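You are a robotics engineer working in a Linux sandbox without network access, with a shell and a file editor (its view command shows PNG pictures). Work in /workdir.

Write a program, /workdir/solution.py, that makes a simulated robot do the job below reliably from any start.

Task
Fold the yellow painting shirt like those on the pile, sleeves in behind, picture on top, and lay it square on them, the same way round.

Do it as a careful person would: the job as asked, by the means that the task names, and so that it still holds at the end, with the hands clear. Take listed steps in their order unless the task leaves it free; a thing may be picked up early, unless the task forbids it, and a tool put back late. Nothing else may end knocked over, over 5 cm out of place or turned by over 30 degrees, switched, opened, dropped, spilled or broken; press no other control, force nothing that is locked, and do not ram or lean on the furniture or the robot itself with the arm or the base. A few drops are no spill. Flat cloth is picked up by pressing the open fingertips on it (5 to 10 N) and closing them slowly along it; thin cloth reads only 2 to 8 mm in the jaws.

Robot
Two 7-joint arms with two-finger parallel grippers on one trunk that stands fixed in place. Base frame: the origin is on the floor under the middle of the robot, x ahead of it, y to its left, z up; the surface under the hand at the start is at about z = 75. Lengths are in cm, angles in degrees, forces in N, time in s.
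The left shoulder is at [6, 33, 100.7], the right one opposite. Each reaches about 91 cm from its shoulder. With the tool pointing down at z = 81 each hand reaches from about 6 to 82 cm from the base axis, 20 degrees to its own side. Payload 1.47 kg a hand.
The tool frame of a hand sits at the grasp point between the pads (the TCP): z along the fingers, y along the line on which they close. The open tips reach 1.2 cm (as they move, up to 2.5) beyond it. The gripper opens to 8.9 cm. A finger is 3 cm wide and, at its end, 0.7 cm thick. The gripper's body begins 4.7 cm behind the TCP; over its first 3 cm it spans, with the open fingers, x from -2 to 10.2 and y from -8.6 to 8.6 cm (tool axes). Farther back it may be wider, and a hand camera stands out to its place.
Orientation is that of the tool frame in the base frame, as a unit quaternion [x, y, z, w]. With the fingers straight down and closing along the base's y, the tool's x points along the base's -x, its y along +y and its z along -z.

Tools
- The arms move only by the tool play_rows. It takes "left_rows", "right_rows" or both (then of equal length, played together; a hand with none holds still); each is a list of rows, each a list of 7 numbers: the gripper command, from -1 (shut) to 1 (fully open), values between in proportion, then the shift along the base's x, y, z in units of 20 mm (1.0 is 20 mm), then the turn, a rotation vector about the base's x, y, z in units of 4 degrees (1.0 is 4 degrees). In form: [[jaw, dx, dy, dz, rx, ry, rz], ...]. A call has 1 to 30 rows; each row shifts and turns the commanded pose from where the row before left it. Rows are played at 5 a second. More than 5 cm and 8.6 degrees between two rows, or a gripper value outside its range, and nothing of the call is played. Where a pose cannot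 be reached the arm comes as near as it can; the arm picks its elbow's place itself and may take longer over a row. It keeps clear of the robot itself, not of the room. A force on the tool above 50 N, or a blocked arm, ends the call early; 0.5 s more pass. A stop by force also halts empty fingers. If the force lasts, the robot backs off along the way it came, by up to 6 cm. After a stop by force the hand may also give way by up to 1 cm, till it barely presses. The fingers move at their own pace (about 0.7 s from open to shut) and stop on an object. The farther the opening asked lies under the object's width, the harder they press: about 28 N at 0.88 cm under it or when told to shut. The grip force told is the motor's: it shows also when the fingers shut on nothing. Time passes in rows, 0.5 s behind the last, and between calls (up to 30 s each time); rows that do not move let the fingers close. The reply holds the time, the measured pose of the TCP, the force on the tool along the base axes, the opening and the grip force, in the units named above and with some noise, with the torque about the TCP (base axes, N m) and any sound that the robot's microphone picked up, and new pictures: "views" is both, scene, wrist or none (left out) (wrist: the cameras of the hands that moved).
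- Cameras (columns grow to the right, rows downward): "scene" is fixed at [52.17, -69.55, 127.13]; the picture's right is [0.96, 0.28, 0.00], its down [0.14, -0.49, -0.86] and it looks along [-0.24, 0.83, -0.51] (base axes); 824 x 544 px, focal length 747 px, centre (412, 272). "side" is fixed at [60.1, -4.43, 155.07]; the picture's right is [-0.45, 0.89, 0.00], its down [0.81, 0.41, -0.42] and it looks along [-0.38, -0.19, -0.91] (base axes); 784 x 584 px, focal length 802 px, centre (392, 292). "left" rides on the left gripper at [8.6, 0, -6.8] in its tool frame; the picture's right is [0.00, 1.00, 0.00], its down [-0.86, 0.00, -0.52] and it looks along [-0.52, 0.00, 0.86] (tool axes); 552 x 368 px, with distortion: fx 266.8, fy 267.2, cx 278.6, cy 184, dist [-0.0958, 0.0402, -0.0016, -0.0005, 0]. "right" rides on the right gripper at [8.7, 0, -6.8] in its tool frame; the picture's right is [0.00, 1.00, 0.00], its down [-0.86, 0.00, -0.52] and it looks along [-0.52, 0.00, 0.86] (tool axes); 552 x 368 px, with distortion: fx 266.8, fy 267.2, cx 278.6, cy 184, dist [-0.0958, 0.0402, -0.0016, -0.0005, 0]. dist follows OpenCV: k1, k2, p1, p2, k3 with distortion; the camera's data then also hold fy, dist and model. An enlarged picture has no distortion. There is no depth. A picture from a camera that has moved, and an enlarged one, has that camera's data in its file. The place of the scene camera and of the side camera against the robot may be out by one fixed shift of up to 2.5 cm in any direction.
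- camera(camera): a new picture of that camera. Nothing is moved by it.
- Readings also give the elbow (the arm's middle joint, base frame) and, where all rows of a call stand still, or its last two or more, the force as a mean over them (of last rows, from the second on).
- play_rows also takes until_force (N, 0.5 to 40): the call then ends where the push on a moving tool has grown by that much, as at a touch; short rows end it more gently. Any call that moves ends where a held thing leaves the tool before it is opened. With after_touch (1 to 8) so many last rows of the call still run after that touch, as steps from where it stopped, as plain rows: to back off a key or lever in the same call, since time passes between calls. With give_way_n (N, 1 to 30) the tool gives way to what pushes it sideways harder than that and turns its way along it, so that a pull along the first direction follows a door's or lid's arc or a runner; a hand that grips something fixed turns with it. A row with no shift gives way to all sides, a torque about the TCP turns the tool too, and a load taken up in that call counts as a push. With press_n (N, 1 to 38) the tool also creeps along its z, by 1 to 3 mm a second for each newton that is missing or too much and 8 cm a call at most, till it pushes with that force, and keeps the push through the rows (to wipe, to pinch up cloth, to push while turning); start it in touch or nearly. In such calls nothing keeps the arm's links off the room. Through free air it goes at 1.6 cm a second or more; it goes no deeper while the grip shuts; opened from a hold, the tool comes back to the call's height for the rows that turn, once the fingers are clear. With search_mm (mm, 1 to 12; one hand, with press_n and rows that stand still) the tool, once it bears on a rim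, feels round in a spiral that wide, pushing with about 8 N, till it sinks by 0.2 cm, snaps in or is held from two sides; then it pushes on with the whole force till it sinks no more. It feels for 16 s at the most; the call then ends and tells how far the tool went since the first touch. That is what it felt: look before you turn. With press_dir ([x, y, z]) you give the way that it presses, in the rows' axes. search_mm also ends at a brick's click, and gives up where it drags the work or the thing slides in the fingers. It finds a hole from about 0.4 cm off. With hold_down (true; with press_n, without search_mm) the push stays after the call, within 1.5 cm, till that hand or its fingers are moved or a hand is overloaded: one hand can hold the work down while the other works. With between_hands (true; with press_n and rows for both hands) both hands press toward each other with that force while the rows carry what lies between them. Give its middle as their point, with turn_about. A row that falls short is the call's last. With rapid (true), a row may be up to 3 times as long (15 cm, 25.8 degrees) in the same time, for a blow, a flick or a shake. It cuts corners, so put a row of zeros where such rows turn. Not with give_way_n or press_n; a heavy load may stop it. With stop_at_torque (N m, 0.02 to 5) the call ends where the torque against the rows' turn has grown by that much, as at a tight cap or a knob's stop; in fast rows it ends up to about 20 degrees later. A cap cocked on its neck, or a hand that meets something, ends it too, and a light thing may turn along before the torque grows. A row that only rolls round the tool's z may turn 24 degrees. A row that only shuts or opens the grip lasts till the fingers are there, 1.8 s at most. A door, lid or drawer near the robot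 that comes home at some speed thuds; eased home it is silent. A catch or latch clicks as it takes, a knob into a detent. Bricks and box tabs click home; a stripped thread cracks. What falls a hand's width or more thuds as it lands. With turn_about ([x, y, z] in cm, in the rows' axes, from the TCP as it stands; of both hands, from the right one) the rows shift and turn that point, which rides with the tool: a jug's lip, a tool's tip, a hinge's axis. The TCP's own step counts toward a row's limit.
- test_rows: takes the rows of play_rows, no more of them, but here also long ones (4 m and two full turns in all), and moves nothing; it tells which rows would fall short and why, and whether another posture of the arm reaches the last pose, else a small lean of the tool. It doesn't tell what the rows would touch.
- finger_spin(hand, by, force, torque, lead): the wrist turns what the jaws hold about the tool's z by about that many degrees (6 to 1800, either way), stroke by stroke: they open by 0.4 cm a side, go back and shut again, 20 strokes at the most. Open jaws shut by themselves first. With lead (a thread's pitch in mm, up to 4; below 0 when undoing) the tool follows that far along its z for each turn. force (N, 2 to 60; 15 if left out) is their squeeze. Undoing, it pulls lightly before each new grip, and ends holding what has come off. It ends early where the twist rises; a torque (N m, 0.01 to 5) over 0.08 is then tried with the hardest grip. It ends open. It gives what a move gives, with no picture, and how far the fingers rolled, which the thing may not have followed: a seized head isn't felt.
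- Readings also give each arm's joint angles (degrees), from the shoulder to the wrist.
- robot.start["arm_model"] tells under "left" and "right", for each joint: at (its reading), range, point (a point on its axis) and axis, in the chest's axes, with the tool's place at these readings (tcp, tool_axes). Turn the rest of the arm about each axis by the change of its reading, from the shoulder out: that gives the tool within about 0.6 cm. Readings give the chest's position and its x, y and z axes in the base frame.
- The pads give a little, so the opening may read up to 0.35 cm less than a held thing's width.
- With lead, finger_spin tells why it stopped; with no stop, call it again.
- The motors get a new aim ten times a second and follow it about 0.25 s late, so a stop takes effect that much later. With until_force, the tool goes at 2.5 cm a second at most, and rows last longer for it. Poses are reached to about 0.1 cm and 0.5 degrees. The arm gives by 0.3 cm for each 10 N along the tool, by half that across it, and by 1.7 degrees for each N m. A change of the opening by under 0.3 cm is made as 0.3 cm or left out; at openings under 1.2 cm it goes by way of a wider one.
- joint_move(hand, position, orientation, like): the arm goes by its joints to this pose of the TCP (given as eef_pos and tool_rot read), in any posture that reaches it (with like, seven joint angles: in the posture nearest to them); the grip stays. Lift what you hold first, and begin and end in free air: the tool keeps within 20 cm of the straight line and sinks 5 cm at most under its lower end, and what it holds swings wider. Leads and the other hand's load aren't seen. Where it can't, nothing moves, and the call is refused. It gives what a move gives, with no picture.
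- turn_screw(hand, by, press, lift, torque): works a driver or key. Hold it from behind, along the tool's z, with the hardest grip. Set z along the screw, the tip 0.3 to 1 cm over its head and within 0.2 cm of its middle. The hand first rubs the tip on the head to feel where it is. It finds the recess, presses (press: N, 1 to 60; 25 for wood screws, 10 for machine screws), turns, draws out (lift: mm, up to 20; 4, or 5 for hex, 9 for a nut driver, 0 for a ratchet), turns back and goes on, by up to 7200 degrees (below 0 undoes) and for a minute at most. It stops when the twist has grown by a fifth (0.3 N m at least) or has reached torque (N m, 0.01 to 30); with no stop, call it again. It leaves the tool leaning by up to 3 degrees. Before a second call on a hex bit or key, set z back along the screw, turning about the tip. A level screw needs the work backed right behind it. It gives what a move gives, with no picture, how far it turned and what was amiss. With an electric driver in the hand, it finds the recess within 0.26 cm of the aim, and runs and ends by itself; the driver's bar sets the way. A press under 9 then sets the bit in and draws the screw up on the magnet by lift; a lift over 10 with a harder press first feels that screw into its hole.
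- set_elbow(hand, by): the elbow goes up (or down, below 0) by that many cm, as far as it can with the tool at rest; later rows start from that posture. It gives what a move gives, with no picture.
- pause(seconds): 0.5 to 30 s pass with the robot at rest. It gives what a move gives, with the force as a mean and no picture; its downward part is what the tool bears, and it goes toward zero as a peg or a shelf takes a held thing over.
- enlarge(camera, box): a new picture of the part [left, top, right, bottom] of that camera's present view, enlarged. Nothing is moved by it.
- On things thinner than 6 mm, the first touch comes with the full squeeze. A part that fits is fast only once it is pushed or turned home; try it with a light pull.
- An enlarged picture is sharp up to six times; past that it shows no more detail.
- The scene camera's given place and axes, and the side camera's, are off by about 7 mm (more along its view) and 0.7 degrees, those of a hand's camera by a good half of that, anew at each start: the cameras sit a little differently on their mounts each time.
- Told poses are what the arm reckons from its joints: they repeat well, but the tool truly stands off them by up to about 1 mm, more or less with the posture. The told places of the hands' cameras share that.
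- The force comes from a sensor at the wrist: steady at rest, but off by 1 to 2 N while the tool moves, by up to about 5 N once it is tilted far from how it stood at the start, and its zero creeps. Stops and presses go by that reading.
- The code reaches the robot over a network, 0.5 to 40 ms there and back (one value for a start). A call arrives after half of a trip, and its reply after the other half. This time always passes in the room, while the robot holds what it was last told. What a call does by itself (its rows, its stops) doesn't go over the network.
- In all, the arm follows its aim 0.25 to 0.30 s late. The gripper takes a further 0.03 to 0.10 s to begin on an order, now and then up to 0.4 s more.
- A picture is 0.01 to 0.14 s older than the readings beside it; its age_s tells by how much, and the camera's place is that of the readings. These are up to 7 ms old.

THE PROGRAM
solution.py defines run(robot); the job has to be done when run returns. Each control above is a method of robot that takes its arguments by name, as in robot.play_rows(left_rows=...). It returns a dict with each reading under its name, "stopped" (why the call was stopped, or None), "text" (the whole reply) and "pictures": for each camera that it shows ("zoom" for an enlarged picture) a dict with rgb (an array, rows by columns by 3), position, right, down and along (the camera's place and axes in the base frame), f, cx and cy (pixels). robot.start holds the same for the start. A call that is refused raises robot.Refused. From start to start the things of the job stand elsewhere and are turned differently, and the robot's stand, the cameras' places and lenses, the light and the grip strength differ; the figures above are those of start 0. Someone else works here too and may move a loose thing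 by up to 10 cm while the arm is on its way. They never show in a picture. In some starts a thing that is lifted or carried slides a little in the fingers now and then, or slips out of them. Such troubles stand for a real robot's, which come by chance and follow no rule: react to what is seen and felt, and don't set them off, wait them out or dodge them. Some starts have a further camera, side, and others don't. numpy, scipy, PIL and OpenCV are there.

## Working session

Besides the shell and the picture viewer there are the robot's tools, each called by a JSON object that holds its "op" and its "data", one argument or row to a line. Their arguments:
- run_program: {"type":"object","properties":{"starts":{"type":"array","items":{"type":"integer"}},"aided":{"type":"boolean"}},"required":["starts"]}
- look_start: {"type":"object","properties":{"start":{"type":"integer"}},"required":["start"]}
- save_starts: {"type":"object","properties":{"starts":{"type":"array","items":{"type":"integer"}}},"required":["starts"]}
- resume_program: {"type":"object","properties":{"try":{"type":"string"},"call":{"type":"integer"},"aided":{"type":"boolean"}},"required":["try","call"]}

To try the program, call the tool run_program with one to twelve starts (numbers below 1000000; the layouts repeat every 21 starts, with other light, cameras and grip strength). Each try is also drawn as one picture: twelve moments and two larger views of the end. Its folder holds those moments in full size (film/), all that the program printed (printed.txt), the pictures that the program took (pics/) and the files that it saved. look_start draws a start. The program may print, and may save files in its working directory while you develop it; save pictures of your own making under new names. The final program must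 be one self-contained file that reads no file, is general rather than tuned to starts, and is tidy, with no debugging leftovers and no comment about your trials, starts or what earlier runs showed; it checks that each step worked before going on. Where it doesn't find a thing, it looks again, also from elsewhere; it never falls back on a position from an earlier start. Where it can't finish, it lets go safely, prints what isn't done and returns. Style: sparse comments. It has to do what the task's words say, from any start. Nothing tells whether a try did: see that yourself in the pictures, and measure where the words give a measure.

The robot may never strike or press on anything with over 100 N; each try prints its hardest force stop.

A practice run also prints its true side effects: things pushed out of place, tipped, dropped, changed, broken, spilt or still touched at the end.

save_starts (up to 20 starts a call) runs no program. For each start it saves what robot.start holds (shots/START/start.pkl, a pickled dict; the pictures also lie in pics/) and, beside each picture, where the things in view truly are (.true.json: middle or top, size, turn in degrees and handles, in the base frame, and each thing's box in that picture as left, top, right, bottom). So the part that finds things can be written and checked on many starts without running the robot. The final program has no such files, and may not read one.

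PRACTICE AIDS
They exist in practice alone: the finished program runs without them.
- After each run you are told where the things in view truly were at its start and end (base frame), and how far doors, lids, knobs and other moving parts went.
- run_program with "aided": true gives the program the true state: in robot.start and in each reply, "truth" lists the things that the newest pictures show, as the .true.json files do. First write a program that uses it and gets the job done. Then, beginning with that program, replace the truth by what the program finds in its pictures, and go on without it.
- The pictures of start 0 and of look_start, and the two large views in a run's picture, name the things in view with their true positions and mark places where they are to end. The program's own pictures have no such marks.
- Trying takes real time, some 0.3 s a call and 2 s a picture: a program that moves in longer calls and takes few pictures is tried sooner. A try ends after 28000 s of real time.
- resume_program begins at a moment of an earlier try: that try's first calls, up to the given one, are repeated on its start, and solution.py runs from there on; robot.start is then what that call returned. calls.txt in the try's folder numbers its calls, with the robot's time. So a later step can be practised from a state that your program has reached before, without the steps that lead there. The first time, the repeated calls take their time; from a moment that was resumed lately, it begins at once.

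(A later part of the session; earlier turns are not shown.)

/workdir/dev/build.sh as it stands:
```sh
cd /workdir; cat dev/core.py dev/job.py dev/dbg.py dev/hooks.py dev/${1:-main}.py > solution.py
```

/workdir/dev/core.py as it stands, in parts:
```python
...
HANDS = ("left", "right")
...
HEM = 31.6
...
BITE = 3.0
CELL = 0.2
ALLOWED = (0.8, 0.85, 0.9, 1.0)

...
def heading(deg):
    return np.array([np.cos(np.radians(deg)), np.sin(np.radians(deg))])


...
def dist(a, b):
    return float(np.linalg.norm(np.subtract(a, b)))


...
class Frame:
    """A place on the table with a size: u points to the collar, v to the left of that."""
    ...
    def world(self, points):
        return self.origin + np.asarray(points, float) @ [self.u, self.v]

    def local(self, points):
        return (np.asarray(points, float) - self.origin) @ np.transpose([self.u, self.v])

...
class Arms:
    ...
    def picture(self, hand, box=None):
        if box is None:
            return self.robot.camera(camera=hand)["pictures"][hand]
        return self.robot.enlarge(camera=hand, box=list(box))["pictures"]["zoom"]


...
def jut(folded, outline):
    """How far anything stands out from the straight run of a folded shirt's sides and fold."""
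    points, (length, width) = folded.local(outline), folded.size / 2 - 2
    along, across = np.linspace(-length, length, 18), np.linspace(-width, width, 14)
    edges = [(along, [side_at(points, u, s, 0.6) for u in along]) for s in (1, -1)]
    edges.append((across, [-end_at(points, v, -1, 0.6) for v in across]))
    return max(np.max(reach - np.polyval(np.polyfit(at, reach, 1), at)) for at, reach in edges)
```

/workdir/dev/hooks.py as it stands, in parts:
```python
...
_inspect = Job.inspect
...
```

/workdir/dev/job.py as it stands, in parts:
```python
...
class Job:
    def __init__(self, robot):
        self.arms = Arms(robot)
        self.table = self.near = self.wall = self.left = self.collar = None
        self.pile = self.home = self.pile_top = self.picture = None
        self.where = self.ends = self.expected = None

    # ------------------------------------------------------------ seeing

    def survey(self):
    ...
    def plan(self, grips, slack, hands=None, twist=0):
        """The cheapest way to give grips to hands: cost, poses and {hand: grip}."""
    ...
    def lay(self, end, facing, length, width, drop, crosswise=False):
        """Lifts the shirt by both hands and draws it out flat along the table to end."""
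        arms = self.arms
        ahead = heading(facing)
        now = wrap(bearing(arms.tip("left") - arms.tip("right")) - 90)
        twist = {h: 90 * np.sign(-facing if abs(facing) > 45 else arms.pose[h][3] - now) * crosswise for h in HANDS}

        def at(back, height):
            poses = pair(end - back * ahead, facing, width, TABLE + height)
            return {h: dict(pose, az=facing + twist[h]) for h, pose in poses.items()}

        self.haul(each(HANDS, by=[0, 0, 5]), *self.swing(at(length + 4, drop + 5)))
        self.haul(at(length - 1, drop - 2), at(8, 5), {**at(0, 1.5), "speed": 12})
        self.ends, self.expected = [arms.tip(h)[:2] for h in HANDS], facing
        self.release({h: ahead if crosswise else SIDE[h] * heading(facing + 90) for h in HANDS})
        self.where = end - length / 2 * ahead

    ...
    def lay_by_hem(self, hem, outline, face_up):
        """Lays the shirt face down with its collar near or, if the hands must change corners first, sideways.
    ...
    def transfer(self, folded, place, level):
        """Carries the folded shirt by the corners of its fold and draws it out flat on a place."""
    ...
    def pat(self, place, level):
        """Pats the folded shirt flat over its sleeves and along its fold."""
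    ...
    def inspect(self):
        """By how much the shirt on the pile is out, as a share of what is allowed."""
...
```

```bash
cd /workdir; sed -n 320,620p dev/job.py; cat dev/main.py; cat dev/e4.py; cat dev/sum.sh
```

```text
            try:
                arms.park(OTHER[h])
                self.trail(h, keep=False)
            except Trouble:
                arms.move({h: dict(w=5), "rows": 2}, {h: dict(z=max(arms.tip(h)[2], TABLE + 15))})

    # ------------------------------------------------------------ spreading

    def pinch_farthest(self, outline, score, hands=None):
        """Pinches the outline's point of highest score that lies on the free table and in reach."""
        points = outline[::4]
        for tip in points[np.argsort(-score(points))]:
            grip = tip_grip(outline, tip)
            if depth_in(self.table, tip) > 2 and depth_in(self.pile.corners(), tip) < -3.5:
                plan = self.plan([grip], 60, hands)
                if plan[1]:
                    return self.pinch(plan, opening=BITE + 2)[0]
        raise Trouble("the shirt is out of reach")

    def hang_out(self, outline, score, rounds):
        """Takes the lowest point of the hanging shirt, over some rounds, and lays it out by the last two."""
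        hand = self.pinch_farthest(outline, score)
        for left_over in reversed(range(rounds)):
            self.trail(hand, keep=not left_over)
            start, hand = self.arms.tip(hand)[:2], OTHER[hand]
            _, outline = self.look(hand=hand)
            self.pinch_farthest(outline, lambda points: SIDE[hand] * (points[:, 1] - start[1]), [hand])
        self.lay_ahead(slack=5)

    def lay_by_sleeves(self, outline, cuff, end):
        """Lays the shirt out by a cuff and by the tip at which it was let go."""
        near = outline[np.linalg.norm(outline - end, axis=1) < max(-depth_in(outline, end), 0) + 10]
        tip = near[np.argmax(near @ unit(end - centroid(outline)))]
        self.pinch(self.plan([tip_grip(outline, cuff), tip_grip(outline, tip)], 75), opening=BITE + 2)
        self.lay_ahead()

    def open_up(self, view, outline, ends):
        """Works toward a hold on both sleeves, from which the hem hangs open."""
        cuffs = find_cuffs(view, outline)
        trailing = [cuff for cuff in cuffs if ends and min(dist(cuff, end) for end in ends) > 12]
        if trailing:
            self.lay_by_sleeves(outline, trailing[0], max(ends, key=lambda end: dist(end, trailing[0])))
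        elif ends:
            self.hang_out(outline, lambda points: np.linalg.norm(points[:, None] - ends, axis=2).sum(1), 1)
        elif cuffs:
            self.hang_out(outline, lambda points: -np.linalg.norm(points - cuffs[0], axis=1), 1)
        else:
            self.hang_out(outline, lambda points: np.linalg.norm(points - centroid(outline), axis=1), 2)

    def berth(self):
        """Where the hem is laid for folding, and the bearing to there from the collar."""
        y = min(max(0, self.clear_line(self.pile)), self.left - 26)
        hem_y = np.clip(y, -self.hem_room(76), max(self.hem_room(76), self.pile.corners()[:, 1].max() + 20))
        facing = float(np.clip(np.degrees((hem_y - y) / 33), -10, 10))
        return np.array([self.collar + 10, y]) + (LENGTH - 12) * heading(facing), facing

    def plan_hem(self, hem, outline, left, twist=0):
        """Plan that gives the left hand that side's corner; to be turned over, the hem is held across its own edge."""
        sides = {s: side_grip(hem, outline, s) for s in (1, -1)}
        corners = {s: end_grip(hem, outline, hem.local(sides[s][0])[1] + 0.5 * s, -1) for s in (1, -1)}
        plans = [(self.plan([corners[left], corners[-left]], 45, HANDS, twist), True),
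                 (self.plan([sides[left], sides[-left]], 45, HANDS), False)]
        return min(plans, key=lambda option: option[0][0] + 40 * (left > 0 and not option[1]))

    def lay_by_hem(self, hem, outline, face_up):
        """Lays the shirt face down with its collar near or, if the hands must change corners first, sideways.

        Tells whether it was held by its side edges, which leaves the hem flat."""
        plan, crosswise = self.plan_hem(hem, outline, 1 if face_up else -1)
        place = *self.berth(), LENGTH - 1.5
        if not plan[1]:
            low, high = self.free_span()
            side = 1 if low + high > 0 else -1
            plan, crosswise = self.plan_hem(hem, outline, -1 if face_up else 1, 90 * side)
            y = max(min(-8, high - 33), low + 4) if side > 0 else min(max(8, low + 33), high - 4)
            place = np.array([max(self.near + 21, 48), y]), -90 * side, 31
        self.pinch(plan)
        width = np.clip(dist(*(grip[0] for grip in plan[2].values())) + 1, 22, HEM - 2 * BITE + crosswise)
        self.lay(*place, width, LENGTH - 1.5, crosswise=crosswise)
        self.ends, self.expected = None, self.expected + 180
        return not crosswise

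    def spread(self):
        """Gets the shirt flat and face down with its collar near; gives its hem's frame and its outline."""
        relays, settled = 0, False
        for _ in range(25):
            view, outline = self.look()
            hem, ends = find_hem(view, outline, self.expected), self.ends
            face_up = len(view.print_on(outline)) * CELL ** 2 > 8
            if hem and settled and not face_up and abs(wrap(hem.turn - 180)) < 22 and lies_flat(hem, outline):
                return hem, outline
            self.ends = self.expected = None
            relays, settled = (relays + 1) % 8 if hem else 0, False
            try:
                if relays:
                    settled = self.lay_by_hem(hem, outline, face_up)
                else:
                    self.open_up(view, outline, ends)
            except Trouble:
                self.let_go()
                self.follow_pile()
        raise Trouble("the shirt could not be spread flat")

    # ------------------------------------------------------------ folding

    def arc(self, targets, height, rise):
        """Turns the held cloth over like a page, to {hand: spot}."""
        moves = {}
        for h, spot in targets.items():
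            start, end = self.arms.tip(h), np.r_[spot, TABLE + height] + heel(self.arms.pose[h][4:6])
            moves[h] = start, end - start, dist(start[:2], end[:2])
        ways = []
        for s in np.linspace(0, 1, 5 + int(max(span for _, _, span in moves.values()) / 3))[1:]:
            along = 0.3 * (1 - np.cos(np.pi * s)) + 0.4 * s
            up = rise * abs(np.sin(np.pi * s)) ** 0.8
            ways.append({"rows": 1, **{h: dict(p=start + shift * [along, along, s] + [0, 0, up * span])
                                       for h, (start, shift, span) in moves.items()}})
        self.haul(*ways)

    def fold_in(self, shirt, spot, side, line, height, pull=0.0):
        """Folds one place of a side edge over the line that lies so far from the shirt's middle."""
        hand, = self.pinch(self.plan([(shirt.world(spot), -side * shirt.v)], 20), opening=BITE + 2)
        self.arc({hand: shirt.world([spot[0] + pull, 2 * side * line - spot[1]])}, height, 0.36)
        self.release({hand: -side * shirt.v})

    def fold_sides(self, shirt, outline):
        half = self.home.size[1] / 2
        for s in (1, -1):
            middle = side_at(shirt.local(outline), 7, s, 3) - HEM / 2
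            self.fold_in(shirt, shirt.local(side_grip(shirt, outline, s, 3.0)[0]), s, middle + half - 0.7, 1.6)
            outline = self.look(58)[1]
        for s, height in ((1, 1.7), (-1, 2.4)):
            points = shirt.local(outline)
            hem = shirt.world([end_at(points, 0, -1, 5), (side_at(points, 3, 1) - side_at(points, 3, -1)) / 2])
            shirt = Frame(hem, bearing(find_neck(shirt, outline) - hem))
            points = shirt.local(outline)
            score = s * points[:, 1] - 0.3 * abs(points[:, 0] - 33)
            tip = points[score > score.max() - 0.6].mean(0)
            slack = 0.2 * (s * tip[1] - HEM / 2)
            self.fold_in(shirt, tip - [0, s * (BITE - 0.3)], s, half - slack, height, pull=2.0)
            outline = self.look(58, 1.0)[1]
        points = shirt.local(outline)
        widths = np.array([side_at(points, u, 1, 1) + side_at(points, u, -1, 1) for u in range(3, 39, 5)])
        if np.any(abs(widths - 2 * half + 1) > 3):
            raise Trouble("the sides did not fold in straight")
        return shirt, outline

    def fold_hem_over(self, shirt, outline):
        points = shirt.local(outline)
        low, high = ([s * side_at(points, u, s) for s in (1, -1)] for u in (3, 35))
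        plan = self.plan([end_grip(shirt, outline, v, -1) for v in (low[0] - 1.8, low[1] + 1.8)], 30)
        hands = self.pinch(plan)
        crease = points[:, 0].max() - self.home.size[0] + 1.3
        held = {h: shirt.local(plan[2][h][0]) for h in hands}
        self.arc({h: shirt.world([2 * crease - u - 0.5, v + np.mean(high) - np.mean(low)]) for h, (u, v) in held.items()}, 2.6, 0.38)
        self.release({h: shirt.u for h in hands})
        self.where = shirt.world([crease + self.home.size[0] / 2, 0])
        return shirt.turn

    def find_folded(self, turn):
        view, outline = self.look(46, 1.5)
        turn += wrap(cv2.minAreaRect(np.float32(outline))[2] - turn, 90)
        folded = view.block(outline, turn, TABLE + 0.5)
        if np.any(abs(folded.size - self.home.size) > 4):
            raise Trouble("the fold did not come out neat")
        return folded

    # ------------------------------------------------------------ stacking

    def transfer(self, folded, place, level):
        """Carries the folded shirt by the corners of its fold and draws it out flat on a place."""
        bite, reach = BITE + 1, folded.size / 2 - [0, 2.3]
        grips = [(folded.world([bite - reach[0], SIDE[h] * np.sign(folded.u[0]) * reach[1]]), folded.u) for h in HANDS]
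        self.pinch(self.plan(grips, 20, HANDS), opening=bite + 1.6, force=9)
        held = {h: self.arms.pose[h].copy() for h in HANDS}
        spin = wrap(place.turn) - wrap(folded.turn, 180)
        turned = Frame((0, 0), spin)

        def over(u, height):
            return {h: dict(p=np.r_[place.world([u, SIDE[h] * reach[1]]), level + height], az=held[h][3] + spin,
                            lean=turned.world(held[h][4:6])) for h in HANDS}

        hang = folded.size[0] - bite
        end = bite - 0.6 - self.home.size[0] / 2
        high = self.pile_top + hang + 3
        self.haul(each(HANDS, by=np.r_[-3 * folded.u, 5]), {h: dict(xy=held[h][:2] - 5 * folded.u, z=high) for h in HANDS}, speed=13)
        self.haul(*self.swing(over(end + hang + 1.5, high - level)), speed=15)
        self.haul(over(end + hang - 0.5, hang), over(end + 4, 5), over(end, 1.7), speed=10)
        self.release({h: -place.u for h in HANDS}, bite + 1.5)
        self.where = place.origin

    def pat(self, place, level):
        """Pats the folded shirt flat over its sleeves and along its fold."""
        hand = min(HANDS, key=lambda h: radius(h, place.origin))
        out = outward(hand, place.origin)
        spots = [(place.world([u, v]), depth) for u, depth in ((2, 1.5), (-8.5, 1.0)) for v in (-2, 2)]
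        self.arms.fly({hand: dict(p=np.r_[spots[0][0], level + 7], az=out + wrap(place.turn - out, 180), lean=(0, 0), w=7)})
        for spot, depth in spots:
            self.arms.move({hand: dict(p=np.r_[spot, level + 5.5])}, {hand: dict(z=level + depth), "speed": 8},
                           {hand: {}, "rows": 2}, {hand: dict(z=level + 5.5), "speed": 12})

    def fetch_pile(self, folded):
        """Brings the pile within reach of both hands, first putting the folded shirt aside if it is in the way."""
        self.follow_pile()
        options = self.pushes(lambda pile: 0.6 * laying_strain(pile))
        choices = [(*self.best_push(options, folded), None)]
        for y in np.arange(self.left - 13, self.left - 45, -6):
            aside = Frame([max(self.near + 15, 44), y], 0, folded.size)
            if not overlap(aside.corners(3), self.pile.corners()):
                cost, push = self.best_push(options, aside)
                choices.append((cost + 3 + laying_strain(aside), push, aside))
        _, push, aside = min(choices, key=lambda choice: choice[0])
        if aside:
            self.transfer(folded, aside, TABLE)
        self.push(push)
        return self.find_folded(aside.turn if aside else folded.turn) if push or aside else folded

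    def inspect(self):
        """By how much the shirt on the pile is out, as a share of what is allowed."""
        seen = self.sight(self.pile.origin, self.pile_top + 2.5)
        if seen is None:
            return np.inf
        stack, outline, picture = seen
        points, half = self.pile.local(outline), self.home.size / 2 + 0.2
        edges = np.max(np.r_[points.max(0) - half, -points.min(0) - half])
        shift = np.max(abs(self.pile.local(picture).mean(0) - self.picture.mean(0)))
        hidden = 1 - len(picture) / len(self.picture)
        return max(edges / 2.5, shift / 2.5, np.max(stack.size - self.home.size) / 2.5, jut(stack, outline) / 1.5, hidden / 0.35)

    def heap(self, hand):
        """Puts the held shirt down at the end of the table that is away from the pile."""
        self.where = np.array([max(self.near + 17, 44), min(self.left - 14, 22 + 8 * SIDE[hand])])
        az = np.clip(self.arms.pose[hand][3], -75, 75)
        self.haul({hand: dict(by=[0, 0, 12])}, {hand: dict(z=TABLE + 52, az=az, lean=(0, 0))}, {hand: dict(xy=self.where)})
        self.haul({hand: dict(z=TABLE + 5)})
        self.release({hand: np.array([0, 1])})

    def clear_pile(self):
        """Takes the shirt off the pile and well away from it."""
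        for _ in range(4):
            spot = self.pile.world([-3, 0])
            level = self.feel_height(spot)
            try:
                if level > self.pile_top + 0.3:
                    hand, = self.pinch(self.plan([(spot, self.pile.v)], 60), opening=6, level=level)
                else:
                    outline = self.look()[1]
                    if max(depth_in(self.pile.corners(), point) for point in outline) < -7:
                        break
                    hand = self.pinch_farthest(outline, lambda points: points[:, 1])
                self.heap(hand)
            except Trouble:
                self.let_go()
        self.follow_pile()

    def fold_and_stack(self):
        self.make_room()
        turn = self.fold_hem_over(*self.fold_sides(*self.spread()))
        folded = self.fetch_pile(self.find_folded(turn))
        self.transfer(folded, self.pile, self.pile_top)
        self.pat(self.pile, self.pile_top)
        return self.inspect()

    def work(self):
        """Folds anew until the shirt lies well on the pile; gives what is amiss in the end, if anything."""
        flaw = None
        for allowed in ALLOWED:
            try:
                if flaw:
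                    self.clear_pile()
                if self.fold_and_stack() < allowed:
                    return None
                flaw = "the shirt does not lie neat and square on the pile"
            except Trouble as trouble:
                flaw = str(trouble)
                self.let_go()
        return flaw

    def run(self):
        flaws = []
        try:
            self.survey()
            flaws.append(self.work())
            self.return_pile(2.5)
        except Trouble as trouble:
            flaws.append(str(trouble))
        for hand in HANDS:
            self.arms.park(hand)
        for flaw in filter(None, flaws):
            print("Not done:", flaw)

@guarded
def run(robot):
    Job(robot).run()

VAR = dict(extra=0, low=0)
def lay(self, end, facing, length, width, drop, crosswise=False):
    arms = self.arms
    if drop > 40 and not crosswise: width += VAR['extra']; low = VAR['low']
    else: low = 0
    ahead = heading(facing)
    now = wrap(bearing(arms.tip("left") - arms.tip("right")) - 90)
    twist = {h: 90 * np.sign(-facing if abs(facing) > 45 else arms.pose[h][3] - now) * crosswise for h in HANDS}
    def at(back, height):
        poses = pair(end - back * ahead, facing, width, TABLE + height)
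        return {h: dict(pose, az=facing + twist[h]) for h, pose in poses.items()}
    self.haul(each(HANDS, by=[0, 0, 5]), *self.swing(at(length + 4, drop + 5)))
    self.haul(at(length - 1, drop - 2), at(8, 5), {**at(0, 0.5 if low else 1.5), "speed": 12})
    self.ends, self.expected = [arms.tip(h)[:2] for h in HANDS], facing
    ways = {h: ahead if crosswise else SIDE[h] * heading(facing + 90) for h in HANDS}
    if low:
        for h in HANDS: arms.pose[h][2] += 0
        arms.move({**{h: dict(w=2.6, by=np.r_[1.0 * way, 0.1]) for h, way in ways.items()}, "rows": 2},
                  {**{h: dict(by=np.r_[low * way, 0.2]) for h, way in ways.items()}, "speed": 8}, each(ways, by=[0, 0, 9]))
    else: self.release(ways)
    self.where = end - length / 2 * ahead
Job.lay = lay
@guarded
def run(robot):
    j = Job(robot); j.survey(); j.make_room(); hem, outline = j.spread()
    V = [(0, 0), (1.2, 0), (2.4, 0), (0, 4.5), (1.2, 4.5), (2.4, 4.5)]
    rng = np.random.default_rng(START())
    for k in list(rng.permutation(6)) + list(rng.permutation(6)):
        VAR.update(extra=V[k][0], low=V[k][1])
        try:
            settled = j.lay_by_hem(hem, outline, False)
            view, outline = j.look(); hem = find_hem(view, outline, j.expected)
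            log('VARIANT', *V[k], settled, _S['name'], bool(hem and lies_flat(hem, outline)))
            if hem is None: raise Trouble('no hem')
        except Trouble:
            j.let_go(); VAR.update(extra=0, low=0); hem, outline = j.spread()
for d in $(ls -d runs/$1_start* | sort -t t -k3 -n); do echo "== ${d##*start}: $(grep -E '^>> (hang_out|lay_by|let_go|fold_sides|fold_hem|transfer|push|clear_pile|heap)|^!!|^HEM|^#|^<< inspect' $d/log.txt | awk '/^#/{t=$3; sub(/t=/,"",t); sub(/\..*/,"",t); next} /^HEM/{for(i=1;i<=NF;i++) if($i=="area") printf "[%s%s%s] ",$(i-1),($(i+3)>8?"u":""),($(i+5)=="True"?"*":""); next} /^!!/{printf "!%s:%s ", $3,$NF; next} /^<</{printf "<%s>@%s ", $3,t; next} /push.*None/{next} {n=$2; sub(/lay_by_/,"",n); if(n=="fold_sides") n=n "@" t; printf "%s ", n} END{printf "T=%s",t}')"; done
```

```bash
cd /workdir; for d in $(ls -d runs/049_start* | sort -t t -k3 -n); do echo "== ${d##*start}"; grep -E '^<< find_folded|^STACK|^<< inspect|^<< measure_pile' $d/log.txt | cut -c1-150; done; python3 dev/tru.py 049
```

```text
== 26
<< measure_pile True F([ 41.2 -51.8],14,[21.9 18. ]) [([41.9, -52.3, 78.1], 13.0), ([42.9, -51.0, 76.0], 11.0)]
<< find_folded F([37. -1.],180,[21.4 17.4]) F([ 41.2 -51.8],14,[21.9 18. ]) []
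<< find_folded F([37.  -0.9],180,[21.2 17.4]) F([ 38.3 -40.9],17,[21.9 18. ]) []
STACK edges [-1.   0.1  0.6 -0.9] print [-0.1  1.3] size [ 0.2 -0.2] turn -0 jut 0.34 area 0.94
<< inspect 0.53 F([ 38.3 -40.9],17,[21.9 18. ]) [([39.0, -41.1, 78.1], 16.0), ([39.9, -40.4, 76.0], 15.0)]
== 28
<< measure_pile True F([ 45.4 -34.6],8,[22.9 18.8]) [([45.2, -34.8, 78.1], 7.0), ([46.4, -33.9, 76.0], 5.0)]
<< find_folded F([38.   1.5],-177,[22.1 19.8]) F([ 45.4 -34.6],8,[22.9 18.8]) [([45.2, -34.8, 78.1], 7.0), ([46.4, -33.9, 76.0], 5.0)]
STACK edges [-0.3  1.4 -0.  -0.1] print [-0.5  0.6] size [0.2 1.3] turn 2 jut 0.29 area 0.97
<< inspect 0.55 F([ 45.6 -34.5],8,[22.9 18.8]) [([45.2, -34.8, 78.1], 7.0), ([46.3, -33.9, 76.0], 5.0)]
== 30
<< measure_pile True F([ 44.9 -37.8],-13,[22.4 18.5]) [([44.8, -38.0, 78.1], -12.0), ([45.8, -38.1, 76.0], -15.0)]
<< find_folded F([38.7  1.7],179,[21.6 18.8]) F([ 44.9 -37.8],-13,[22.4 18.5]) [([44.8, -38.0, 78.1], -12.0), ([45.8, -38.1, 76.0], -15.0)]
<< find_folded F([38.7  1.7],180,[21.4 18.8]) F([ 45.8 -30. ],0,[22.4 18.5]) [([45.6, -30.2, 78.1], -1.0), ([46.5, -30.3, 76.0], -3.0)]
STACK edges [ 1.  -0.2 -0.6 -0.4] print [2.2 0. ] size [ 1.  -0.1] turn 0 jut 0.35 area 0.98
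<< inspect 0.88 F([ 45.8 -30. ],0,[22.4 18.5]) [([45.6, -30.2, 78.1], -1.0), ([46.5, -30.3, 76.0], -3.0)]
<< find_folded F([39.3  6.2],-180,[21.6 18.8]) F([ 45.9 -29.9],0,[22.4 18.5]) [([45.6, -30.1, 78.1], -2.0), ([46.5, -30.2, 76.0], -3.0)]
STACK edges [ 0.7 -0.1 -1.1 -0.1] print [3.1 0.5] size [0.  0.3] turn 1 jut 0.59 area 1.02
<< inspect 1.25 F([ 45.6 -29.6],-1,[22.4 18.5]) [([45.5, -30.1, 78.1], -2.0), ([46.5, -30.2, 76.0], -3.0)]
== 32
<< measure_pile True F([ 63.2 -22.3],-16,[22.8 18.9]) [([62.6, -22.8, 78.1], -16.0), ([63.5, -22.7, 76.0], -18.0)]
<< find_folded F([37.3 11.5],-176,[21.7 19.3]) F([ 63.2 -22.3],-16,[22.8 18.9]) []
<< find_folded F([37.3 11.5],-177,[21.6 19.3]) F([ 63.6 -11.2],12,[22.8 18.9]) []
STACK edges [ 0.5  0.5 -0.7  0.3] print [ 0.3 -1.2] size [0.4 1.4] turn -0 jut 0.32 area 0.98
<< inspect 0.55 F([ 63.6 -11.2],12,[22.8 18.9]) [([62.9, -11.8, 78.1], 12.0), ([63.9, -11.0, 76.0], 10.0)]
== 34
<< measure_pile True F([ 62.4 -43.1],30,[22.3 18.3]) [([62.3, -43.4, 78.1], 30.0), ([62.9, -42.9, 76.0], 28.0)]
<< find_folded F([37.5  1.1],176,[22.2 19.5]) F([ 62.4 -43.1],30,[22.3 18.3]) [([62.3, -43.4, 78.1], 30.0), ([62.9, -42.9, 76.0], 28.0)]
<< find_folded F([37.6  1.1],176,[22.2 19.4]) F([ 54.8 -31.1],33,[22.3 18.3]) [([54.8, -31.4, 78.1], 33.0), ([55.5, -31.2, 76.0], 32.0)]
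STACK edges [-1.2  0.5  0.3  1.1] print [ 0.  -0.4] size [-0.4  2.1] turn -1 jut 0.26 area 0.97
<< inspect 0.85 F([ 54.8 -31.1],33,[22.3 18.3]) [([54.7, -31.5, 78.1], 33.0), ([55.3, -31.3, 76.0], 32.0)]
<< find_folded F([37.4 -1.1],-173,[22.  19.9]) F([ 57.7 -35.9],32,[22.3 18.3]) []
<< find_folded F([37.3 -1.1],-174,[22.1 19.7]) F([ 55.3 -32.8],35,[22.3 18.3]) []
STACK edges [ 0.   0.8 -0.7  1.2] print [ 0.4 -1.3] size [-0.1  2.6] turn -1 jut 0.43 area 0.98
<< inspect 1.05 F([ 55.3 -32.8],35,[22.3 18.3]) [([55.3, -33.0, 78.1], 34.0), ([55.9, -32.7, 76.0], 33.0)]
== 36
<< measure_pile True F([ 55.6 -41.1],21,[22.3 18.4]) [([55.1, -41.5, 78.1], 20.0), ([56.0, -40.6, 76.0], 17.0)]
<< find_folded F([39.  -0.6],-177,[21.  18.9]) F([ 55.6 -41.1],21,[22.3 18.4]) [([55.1, -41.5, 78.1], 20.0), ([56.0, -40.6, 76.0], 17.0)]
<< find_folded F([38.8 -0.5],-177,[21.  18.8]) F([ 51.7 -31.8],24,[22.3 18.4]) []
STACK edges [-1.  -0.3  0.2  0.6] print [ 0.2 -1.2] size [-0.2  0.9] turn 0 jut 0.20 area 0.97
<< inspect 0.48 F([ 51.7 -31.8],24,[22.3 18.4]) [([51.5, -32.3, 78.1], 23.0), ([52.2, -32.0, 76.0], 22.0)]
== 38
<< measure_pile True F([ 48.6 -43.2],9,[22.3 18.5]) [([48.2, -43.4, 78.1], 8.0), ([49.4, -42.4, 76.0], 5.0)]
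<< find_folded F([37.9 -0.3],-177,[21.8 19.3]) F([ 48.6 -43.2],9,[22.3 18.5]) [([48.2, -43.4, 78.1], 8.0), ([49.4, -42.4, 76.0], 5.0)]
<< find_folded F([37.7  0.3],-177,[21.8 19.3]) F([ 46.8 -32.2],11,[22.3 18.5]) []
STACK edges [ 0.2  0.1 -0.7  0.6] print [0.9 0.2] size [0.5 0.7] turn -2 jut 0.21 area 0.98
<< inspect 0.34 F([ 46.8 -32.2],11,[22.3 18.5]) [([46.5, -32.6, 78.1], 10.0), ([47.5, -31.6, 76.0], 9.0)]
== 39
<< measure_pile True F([ 50.3 -45.4],-2,[22.8 18.7]) [([50.5, -45.3, 78.1], -2.0), ([51.5, -45.2, 76.0], -5.0)]
<< find_folded F([37.7 -5.2],179,[22.1 19.9]) F([ 50.2 -45.4],-3,[22.8 18.7]) []
<< find_folded F([37.6 -5.2],179,[22.2 20. ]) F([ 50.4 -28. ],2,[22.8 18.7]) [([50.8, -27.9, 78.1], 3.0), ([52.0, -27.5, 76.0], 2.0)]
STACK edges [-0.   0.6 -0.1  0.9] print [0.2 0.2] size [-0.   2.1] turn -2 jut 0.38 area 0.98
<< inspect 0.86 F([ 50.4 -28. ],2,[22.8 18.7]) [([50.8, -27.9, 78.1], 3.0), ([52.0, -27.5, 76.0], 2.0)]
== 40
<< measure_pile True F([ 37.1 -39.7],4,[22.5 18.7]) [([37.9, -39.9, 78.1], 4.0), ([39.1, -39.2, 76.0], 2.0)]
<< find_folded F([38.4 -2.6],180,[21.8 19.8]) F([ 37.1 -39.7],4,[22.5 18.7]) []
STACK edges [-0.3  2.4  0.9  0. ] print [0.2 3.2] size [0.8 2.9] turn 6 jut 0.79 area 0.97
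<< inspect 1.27 F([ 37.1 -39.6],2,[22.5 18.7]) [([37.9, -39.9, 78.1], 4.0), ([39.1, -39.2, 76.0], 2.0)]
<< find_folded F([38.7  0.1],-174,[21.  19.3]) F([ 37.1 -39.5],2,[22.5 18.7]) [([37.9, -39.7, 78.1], 4.0), ([39.1, -39.1, 76.0], 1.0)]
STACK edges [-1.   0.6  1.1  2.2] print [-1.4 -1. ] size [0.6 3.4] turn -1 jut 1.34 area 0.91
<< inspect 1.37 F([ 37.2 -39.4],2,[22.5 18.7]) [([37.9, -39.7, 78.1], 4.0), ([39.1, -39.1, 76.0], 1.0)]
== 42
<< measure_pile True F([ 36.3 -58.1],-5,[22.2 18.2]) [([36.0, -58.2, 78.1], -5.0), ([37.0, -58.3, 76.0], -8.0)]
<< find_folded F([38.9 -3.4],-179,[21.4 17.2]) F([ 36.3 -58.1],-5,[22.2 18.2]) []
<< find_folded F([38.9 -3.2],-179,[21.4 17.2]) F([ 34.9 -41.3],14,[22.2 18.2]) []
STACK edges [ 1.1 -0.9 -1.   0.7] print [ 3.  -2.1] size [0.7 0.4] turn -0 jut 0.36 area 1.02
<< inspect 1.22 F([ 34.9 -41.3],14,[22.2 18.2]) [([34.7, -41.5, 78.1], 14.0), ([35.7, -40.6, 76.0], 13.0)]
== 44
<< measure_pile True F([ 53.  -51.9],8,[22.6 18.5]) [([53.4, -51.9, 78.1], 8.0), ([54.5, -50.9, 76.0], 5.0)]
<< find_folded F([ 42.4 -10.8],-177,[21.9 19.6]) F([ 53.  -51.9],8,[22.6 18.5]) []
<< find_folded F([ 42.3 -10.7],-178,[21.9 19.6]) F([ 48.3 -36.9],27,[22.6 18.5]) [([48.8, -36.7, 78.1], 26.0), ([49.5, -36.6, 76.0], 25.0)]
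STACK edges [-0.7  0.5 -0.2  0.5] print [0.4 0.5] size [-0.3  1.4] turn -0 jut 0.29 area 0.97
<< inspect 0.56 F([ 48.3 -36.9],27,[22.6 18.5]) [([48.8, -36.7, 78.1], 26.0), ([49.5, -36.6, 76.0], 25.0)]
== 58
<< measure_pile True F([ 67.1 -62.8],-27,[21.9 18.1]) [([67.0, -63.3, 78.1], -26.0), ([67.9, -62.9, 76.0], -29.0)]
<< find_folded F([ 42.5 -13.4],-166,[21.3 18.5]) F([ 67.1 -62.8],-27,[21.9 18.1]) []
<< find_folded F([ 42.4 -13.4],-166,[21.3 18.5]) F([ 64.8 -28.2],36,[21.9 18.1]) []
STACK edges [-1.  -0.3  0.2  0.5] print [-0.4 -0.3] size [-0.1  0.7] turn -0 jut 0.17 area 0.96
<< inspect 0.28 F([ 64.8 -28.2],36,[21.9 18.1]) [([65.1, -28.5, 78.1], 35.0), ([65.5, -28.4, 76.0], 34.0)]
26 0.53 pk [21.2 17.4] rear [0.2 0.4] n[ 8.1 -0.2] hem[ 9.9 -1.1  9.8  2.2] h4.0 | rear [0.2 0.4] R [1.5 3.2] L [-0.5 -0.9] n [9.0 1.5] hem [ 7.4  1.7  6.7 -1.7] h3.8
28 0.55 pk [22.1 19.8] rear [0.1 0.3] n[ 7.7 -0.2] hem[ 9.4 -1.4  9.7  1.1] h3.8 | rear [1.6 0.1] R [-0.1  3.0] L [-0.8  0.9] n [9.9 1.5] hem [ 7.7  5.4  9.2 -2.7] h3.3
30 0.88 pk [21.4 18.8] rear [1.1 1.5] n[9.6 0.8] hem[ 9.5 -1.2  8.5  4.7] h4.2 | rear [1.8 1.3] R [0.2 1.8] L [-0.7 -1.2] n [11.3  0.3] hem [ 7.7  4.0  4.9 -4.5] h3.6
30 1.25 pk [21.6 18.8] rear [1.2 1.4] n[9.7 0.8] hem[10.0 -2.1  9.6  2.1] h4.0 | rear [2.8 1.1] R [0.6 2.3] L [-1.0 -0.3] n [11.9  1.5] hem [ 7.2  4.5  7.7 -6.1] h3.7
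32 0.55 pk [21.6 19.3] rear [0.2 0.6] n[8.4 2.1] hem[10.4 -1.1  9.5  2.0] h4.3 | rear [2.3 1.7] R [0.0 1.3] L [-0.2  0.1] n [11.0 -1.1] hem [ 9.5  4.1  8.7 -2.3] h3.4
34 0.85 pk [22.2 19.4] rear [0.6 0.6] n[8.0 0.9] hem[ 8.9 -3.0  9.6  2.5] h4.3 | rear [0.6 0.4] R [0.5 0.1] L [-0.2 -1.2] n [ 9.3 -0.4] hem [ 9.0  7.5  9.0 -3.8] h3.4
34 1.05 pk [22.1 19.7] rear [0.4 1.4] n[8.0 0.7] hem[ 9.9 -2.2  8.9 -0.2] h4.5 | rear [2.4 0.7] R [-0.6 -0.5] L [-2.0 -0.3] n [10.6 -0.3] hem [ 8.7  4.9  9.1 -4.0] h3.3
36 0.48 pk [21.0 18.8] rear [0.3 0.5] n[8.9 0.1] hem[10.3 -1.6  6.3  0.3] h4.4 | rear [ 0.2 -0.2] R [ 0.6 -0.4] L [-1.5 -0.5] n [9.0 0.1] hem [ 7.9  5.2  5.5 -1.1] h3.5
38 0.34 pk [21.8 19.3] rear [0.7 1.9] n[9.0 0.2] hem[11.0 -1.4 10.2  2.4] h4.7 | rear [2.0 1.2] R [0.7 0.3] L [-0.2 -1.3] n [10.5  0.3] hem [ 9.5  3.2 10.4 -7.2] h3.8
39 0.86 pk [22.2 20.0] rear [0.5 1.0] n[9.0 0.1] hem[ 9.3 -0.7  9.6  0.4] h3.8 | rear [0.3 1.0] R [ 0.0 -0.3] L [-0.2 -1.1] n [10.1 -1.3] hem [ 7.7  2.6  6.9 -3.8] h3.4
40 1.27 pk [21.8 19.8] rear [0.5 0.7] n[ 8.8 -0.5] hem[ 8.5 -3.1 10.2  7.5] h5.0 | rear [ 0.5 -0.5] R [1.8 4.0] L [0.2 1.6] n [9.8 3.3] hem [ 4.1  5.6  5.6 -7.1] h3.2
40 1.37 pk [21.0 19.3] rear [0.8 1.5] n[10.0  0.8] hem[ 9.0 -2.3 10.5  9.3] h4.8 | rear [-1.1 -0.1] R [ 1.7 -2.4] L [-0.9  0.3] n [ 9.0 -0.4] hem [  6.4   4.8   5.5 -10.9] h3.4
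42 1.22 pk [21.4 17.2] rear [0.3 0.7] n[9.6 0.9] hem[ 9.8 -0.6  6.3  0.1] h4.1 | rear [1.8 2.1] R [0.8 0.3] L [-2.1 -2.0] n [11.9 -2.2] hem [ 7.2  5.9  6.6 -3.1] h3.5
44 0.56 pk [21.9 19.6] rear [-0.1  1.7] n[ 8.4 -0.6] hem[ 9.7 -0.7  9.9  1.1] h3.8 | rear [0.6 1.1] R [1.2 0.4] L [ 0.4 -0.9] n [9.5 0.7] hem [ 8.0  3.4  8.7 -4.9] h3.2
58 0.28 pk [21.3 18.5] rear [-0.3  0.3] n[ 8.5 -0.2] hem[ 9.7 -2.1  9.5  2.4] h4.2 | rear [ 0.3 -0.1] R [ 0.9 -0.2] L [-0.7 -1.1] n [ 9.0 -0.3] hem [ 7.7  4.7  8.9 -5.1] h3.3
```

```bash
cd /workdir; cp dev/job.py dev/job_v5.py; cp dev/core.py dev/core_v5.py; python3 - <<'E'
import re
p='dev/job.py'; s=open(p).read()
def rep(a,b):
    global s
    assert s.count(a)==1,(s.count(a),a); s=s.replace(a,b)
rep('''{**at(0, 1.5), "speed": 12})''','''{**at(0, 1.0), "speed": 12})''')
rep('''SIDE[h] * heading(facing + 90) for h in HANDS})
        self.where = end - length''','''SIDE[h] * heading(facing + 90) for h in HANDS}, BITE + 1.5)
        self.where = end - length''')
rep('''width = np.clip(dist(*(grip[0] for grip in plan[2].values())) + 1, 22, HEM - 2 * BITE + crosswise)''',
    '''width = np.clip(dist(*(grip[0] for grip in plan[2].values())) + 1, 22, HEM - 2 * BITE) + (0.6 if crosswise else 1.8)''')
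rep('''        relays, settled = 0, False
        for _ in range(25):''','''        relays = smoothed = 0
        for _ in range(32):''')
rep('''if hem and settled and not face_up''','''if hem and smoothed >= 3 and not face_up''')
rep('''            relays, settled = (relays + 1) % 8 if hem else 0, False
            try:
                if relays:
                    settled = self.lay_by_hem(hem, outline, face_up)
''','''            relays = (relays + 1) % 11 if hem else 0
            before, smoothed = smoothed, 0
            try:
                if relays:
                    smoothed = before + 1 if self.lay_by_hem(hem, outline, face_up) else 0
''')
rep('''        self.where = self.ends = self.expected = None

''','''        self.where = self.ends = self.expected = None
        self.aim = np.zeros(2)

''')
rep('''    def inspect(self):
        """By how much the shirt on the pile is out, as a share of what is allowed."""''','''    def inspect(self, folded):
        """By how much the shirt on the pile is out, as a share of what is allowed; corrects the aim for another go."""''')
rep('''        edges = np.max(np.r_[points.max(0) - half, -points.min(0) - half])
        shift = np.max(abs(self.pile.local(picture).mean(0) - self.picture.mean(0)))
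        hidden = 1 - len(picture) / len(self.picture)
        return max(edges / 2.5, shift / 2.5, np.max(stack.size - self.home.size) / 2.5, jut(stack, outline) / 1.5, hidden / 0.35)
''','''        shift = self.pile.local(picture).mean(0) - self.picture.mean(0)
        self.aim = np.clip(self.aim - 0.5 * shift, -1.5, 1.5)
        errors = np.r_[points.max(0) - half, -points.min(0) - half, stack.size - self.home.size,
                       abs(shift) + np.maximum(self.home.size - folded.size - 1, 0) / 2]
        hidden = 1 - len(picture) / len(self.picture)
        return max(errors.max() / 2.5, jut(stack, outline) / 1.5, hidden / 0.35)
''')
rep('''        self.transfer(folded, self.pile, self.pile_top)
        self.pat(self.pile, self.pile_top)
        return self.inspect()''','''        self.transfer(folded, Frame(self.pile.world(self.aim), self.pile.turn), self.pile_top)
        self.pat(self.pile, self.pile_top)
        return self.inspect(folded)''')
open(p,'w').write(s)
p='dev/core.py'; s=open(p).read()
rep('ALLOWED = (0.8, 0.85, 0.9, 1.0)','ALLOWED = (0.75, 0.8, 0.8, 0.85, 0.9, 0.95, 1.0, 1.0)')
open(p,'w').write(s)
p='dev/hooks.py'; s=open(p).read()
rep('''def inspect(self):
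    r = _inspect(self)''','''def inspect(self, folded):
    r = _inspect(self, folded)''')
open(p,'w').write(s)
E
sed -i 's/^CAP = .*/CAP = 1300/' dev/dbg.py; sh dev/build.sh; cat dev/mock2.py | head -70; timeout 550 python3 dev/mock2.py 0 3 2>&1 | tail -8
```

```text
import sys,os; sys.path.insert(0,'/workdir/dev')
from mock import *
m=load(); J=m.Job; R=[None]
def after(name,g):
    f=getattr(J,name)
    def h(self,*a,**k):
        r=f(self,*a,**k); g(self,R[0],*a,**k); return r
    setattr(J,name,h)
def rect(F,a,b,w): return F.world([(a,w),(b,w),(b,-w),(a,-w)])
def ho(j,r,*a): r.flat(j.where,np.random.choice([0,0,0,180,90,-90])+np.random.uniform(-20,20),np.random.rand()<.5)
after('hang_out',ho)
def lay(j,r,end,facing,length,width,drop=None,crosswise=False):
    r.flat(end-19*m.heading(facing),facing+180,abs(facing)>45)
after('lay',lay)
cnt=[0]
def fi(j,r,shirt,*a,**k):
    cnt[0]+=1
    if cnt[0]%4==0: r.cloth=rect(shirt,0,42.5,9)
after('fold_in',fi)
def fc(j,r,shirt,o):
    F=m.Frame(j.where,shirt.turn); r.cloth=rect(F,-10.5,10.5,9.5); r.pink=None
after('fold_hem_over',fc)
def tr(j,r,folded,F,level): r.cloth=rect(F,-11,11,9.5); r.pink=rect(F,-10,0,4)
after('transfer',tr)
fp=J.sight
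def sight(self,spot,top):
    if self.pile is not None:
        if getattr(R[0],'on',0): R[0].cloth=rect(self.pile,-11,11,9.5); R[0].pink=None
        R[0].pile=dict(centre=[*self.pile.origin,79.2],yaw=self.pile.turn-90)
    return fp(self,spot,top)
J.sight=sight
after('pat',lambda j,r,*a: setattr(r,'on',1))
for n in map(int,sys.argv[1:]):
    os.makedirs(f'/tmp/mock/0_start{n}',exist_ok=True); os.chdir(f'/tmp/mock/0_start{n}'); print('=====',n); R[0]=Mock(n); cnt[0]=0; np.random.seed(n)
    t=thing(R[0].things,'yellow')[0]; t.setdefault('neck',[0,0,0]); t.setdefault('own_corners',[[0,0,0]]*4)
    m.run(R[0])
#148 push t=263.3(+1.1,3r) R=4 |r [54.6  5.3 83. ] e=0.0 F[0 0 0] w=8.9 J[46,36,-3,91,-20,52,-84] 
#149 push t=265.2(+1.9,7r) R=4 |r [54.6  5.3 77. ] e=0.0 F[0 0 0] w=8.9 J[50,42,-8,93,-18,45,-83] 
#150 push t=267.9(+2.7,11r) R=4 |r [58.2  4.7 91. ] e=0.0 F[0 0 0] w=8.9 J[49,37,-11,76,-13,67,-86] 
>> find_pile call 150 (2.50)
#151 fly t=270.0(+2.1,8r) R=4 |r [ 62.8  -8.4 111.5] e=0.0 F[0 0 0] w=8.9 J[35,11,-13,86,3,61,-2] 
LOOK v42_Ppush call 152 corners=[[51.0,32.5,75.5],[57.7,22.0,78.1],[73.9,23.5,75.7],[64.1,42.2,75.8]] top_z=82.3 own_corners=[[76.0,28.81893544227401,75.0],[76.0,-2.181064557725988,75.0],[43.0,37.31893544227401,75.0],[43.0,-10.681064557725984,75.0]] lies_open=0.24 neck=[60.6,42.2,75.1]
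<< find_pile True F([67.9 -6.2],42,[23.8 19.8]) [([69.0, -5.6, 78.1], 34.0), ([69.5, -5.1, 76.0], 31.0)]
#153 park t=271.9(+1.9,7r) R=4 |r [ 38.  -45.  111.4] e=0.0 F[0 0 0] w=8.9 J[2,-27,-17,117,-8,89,7] 
```

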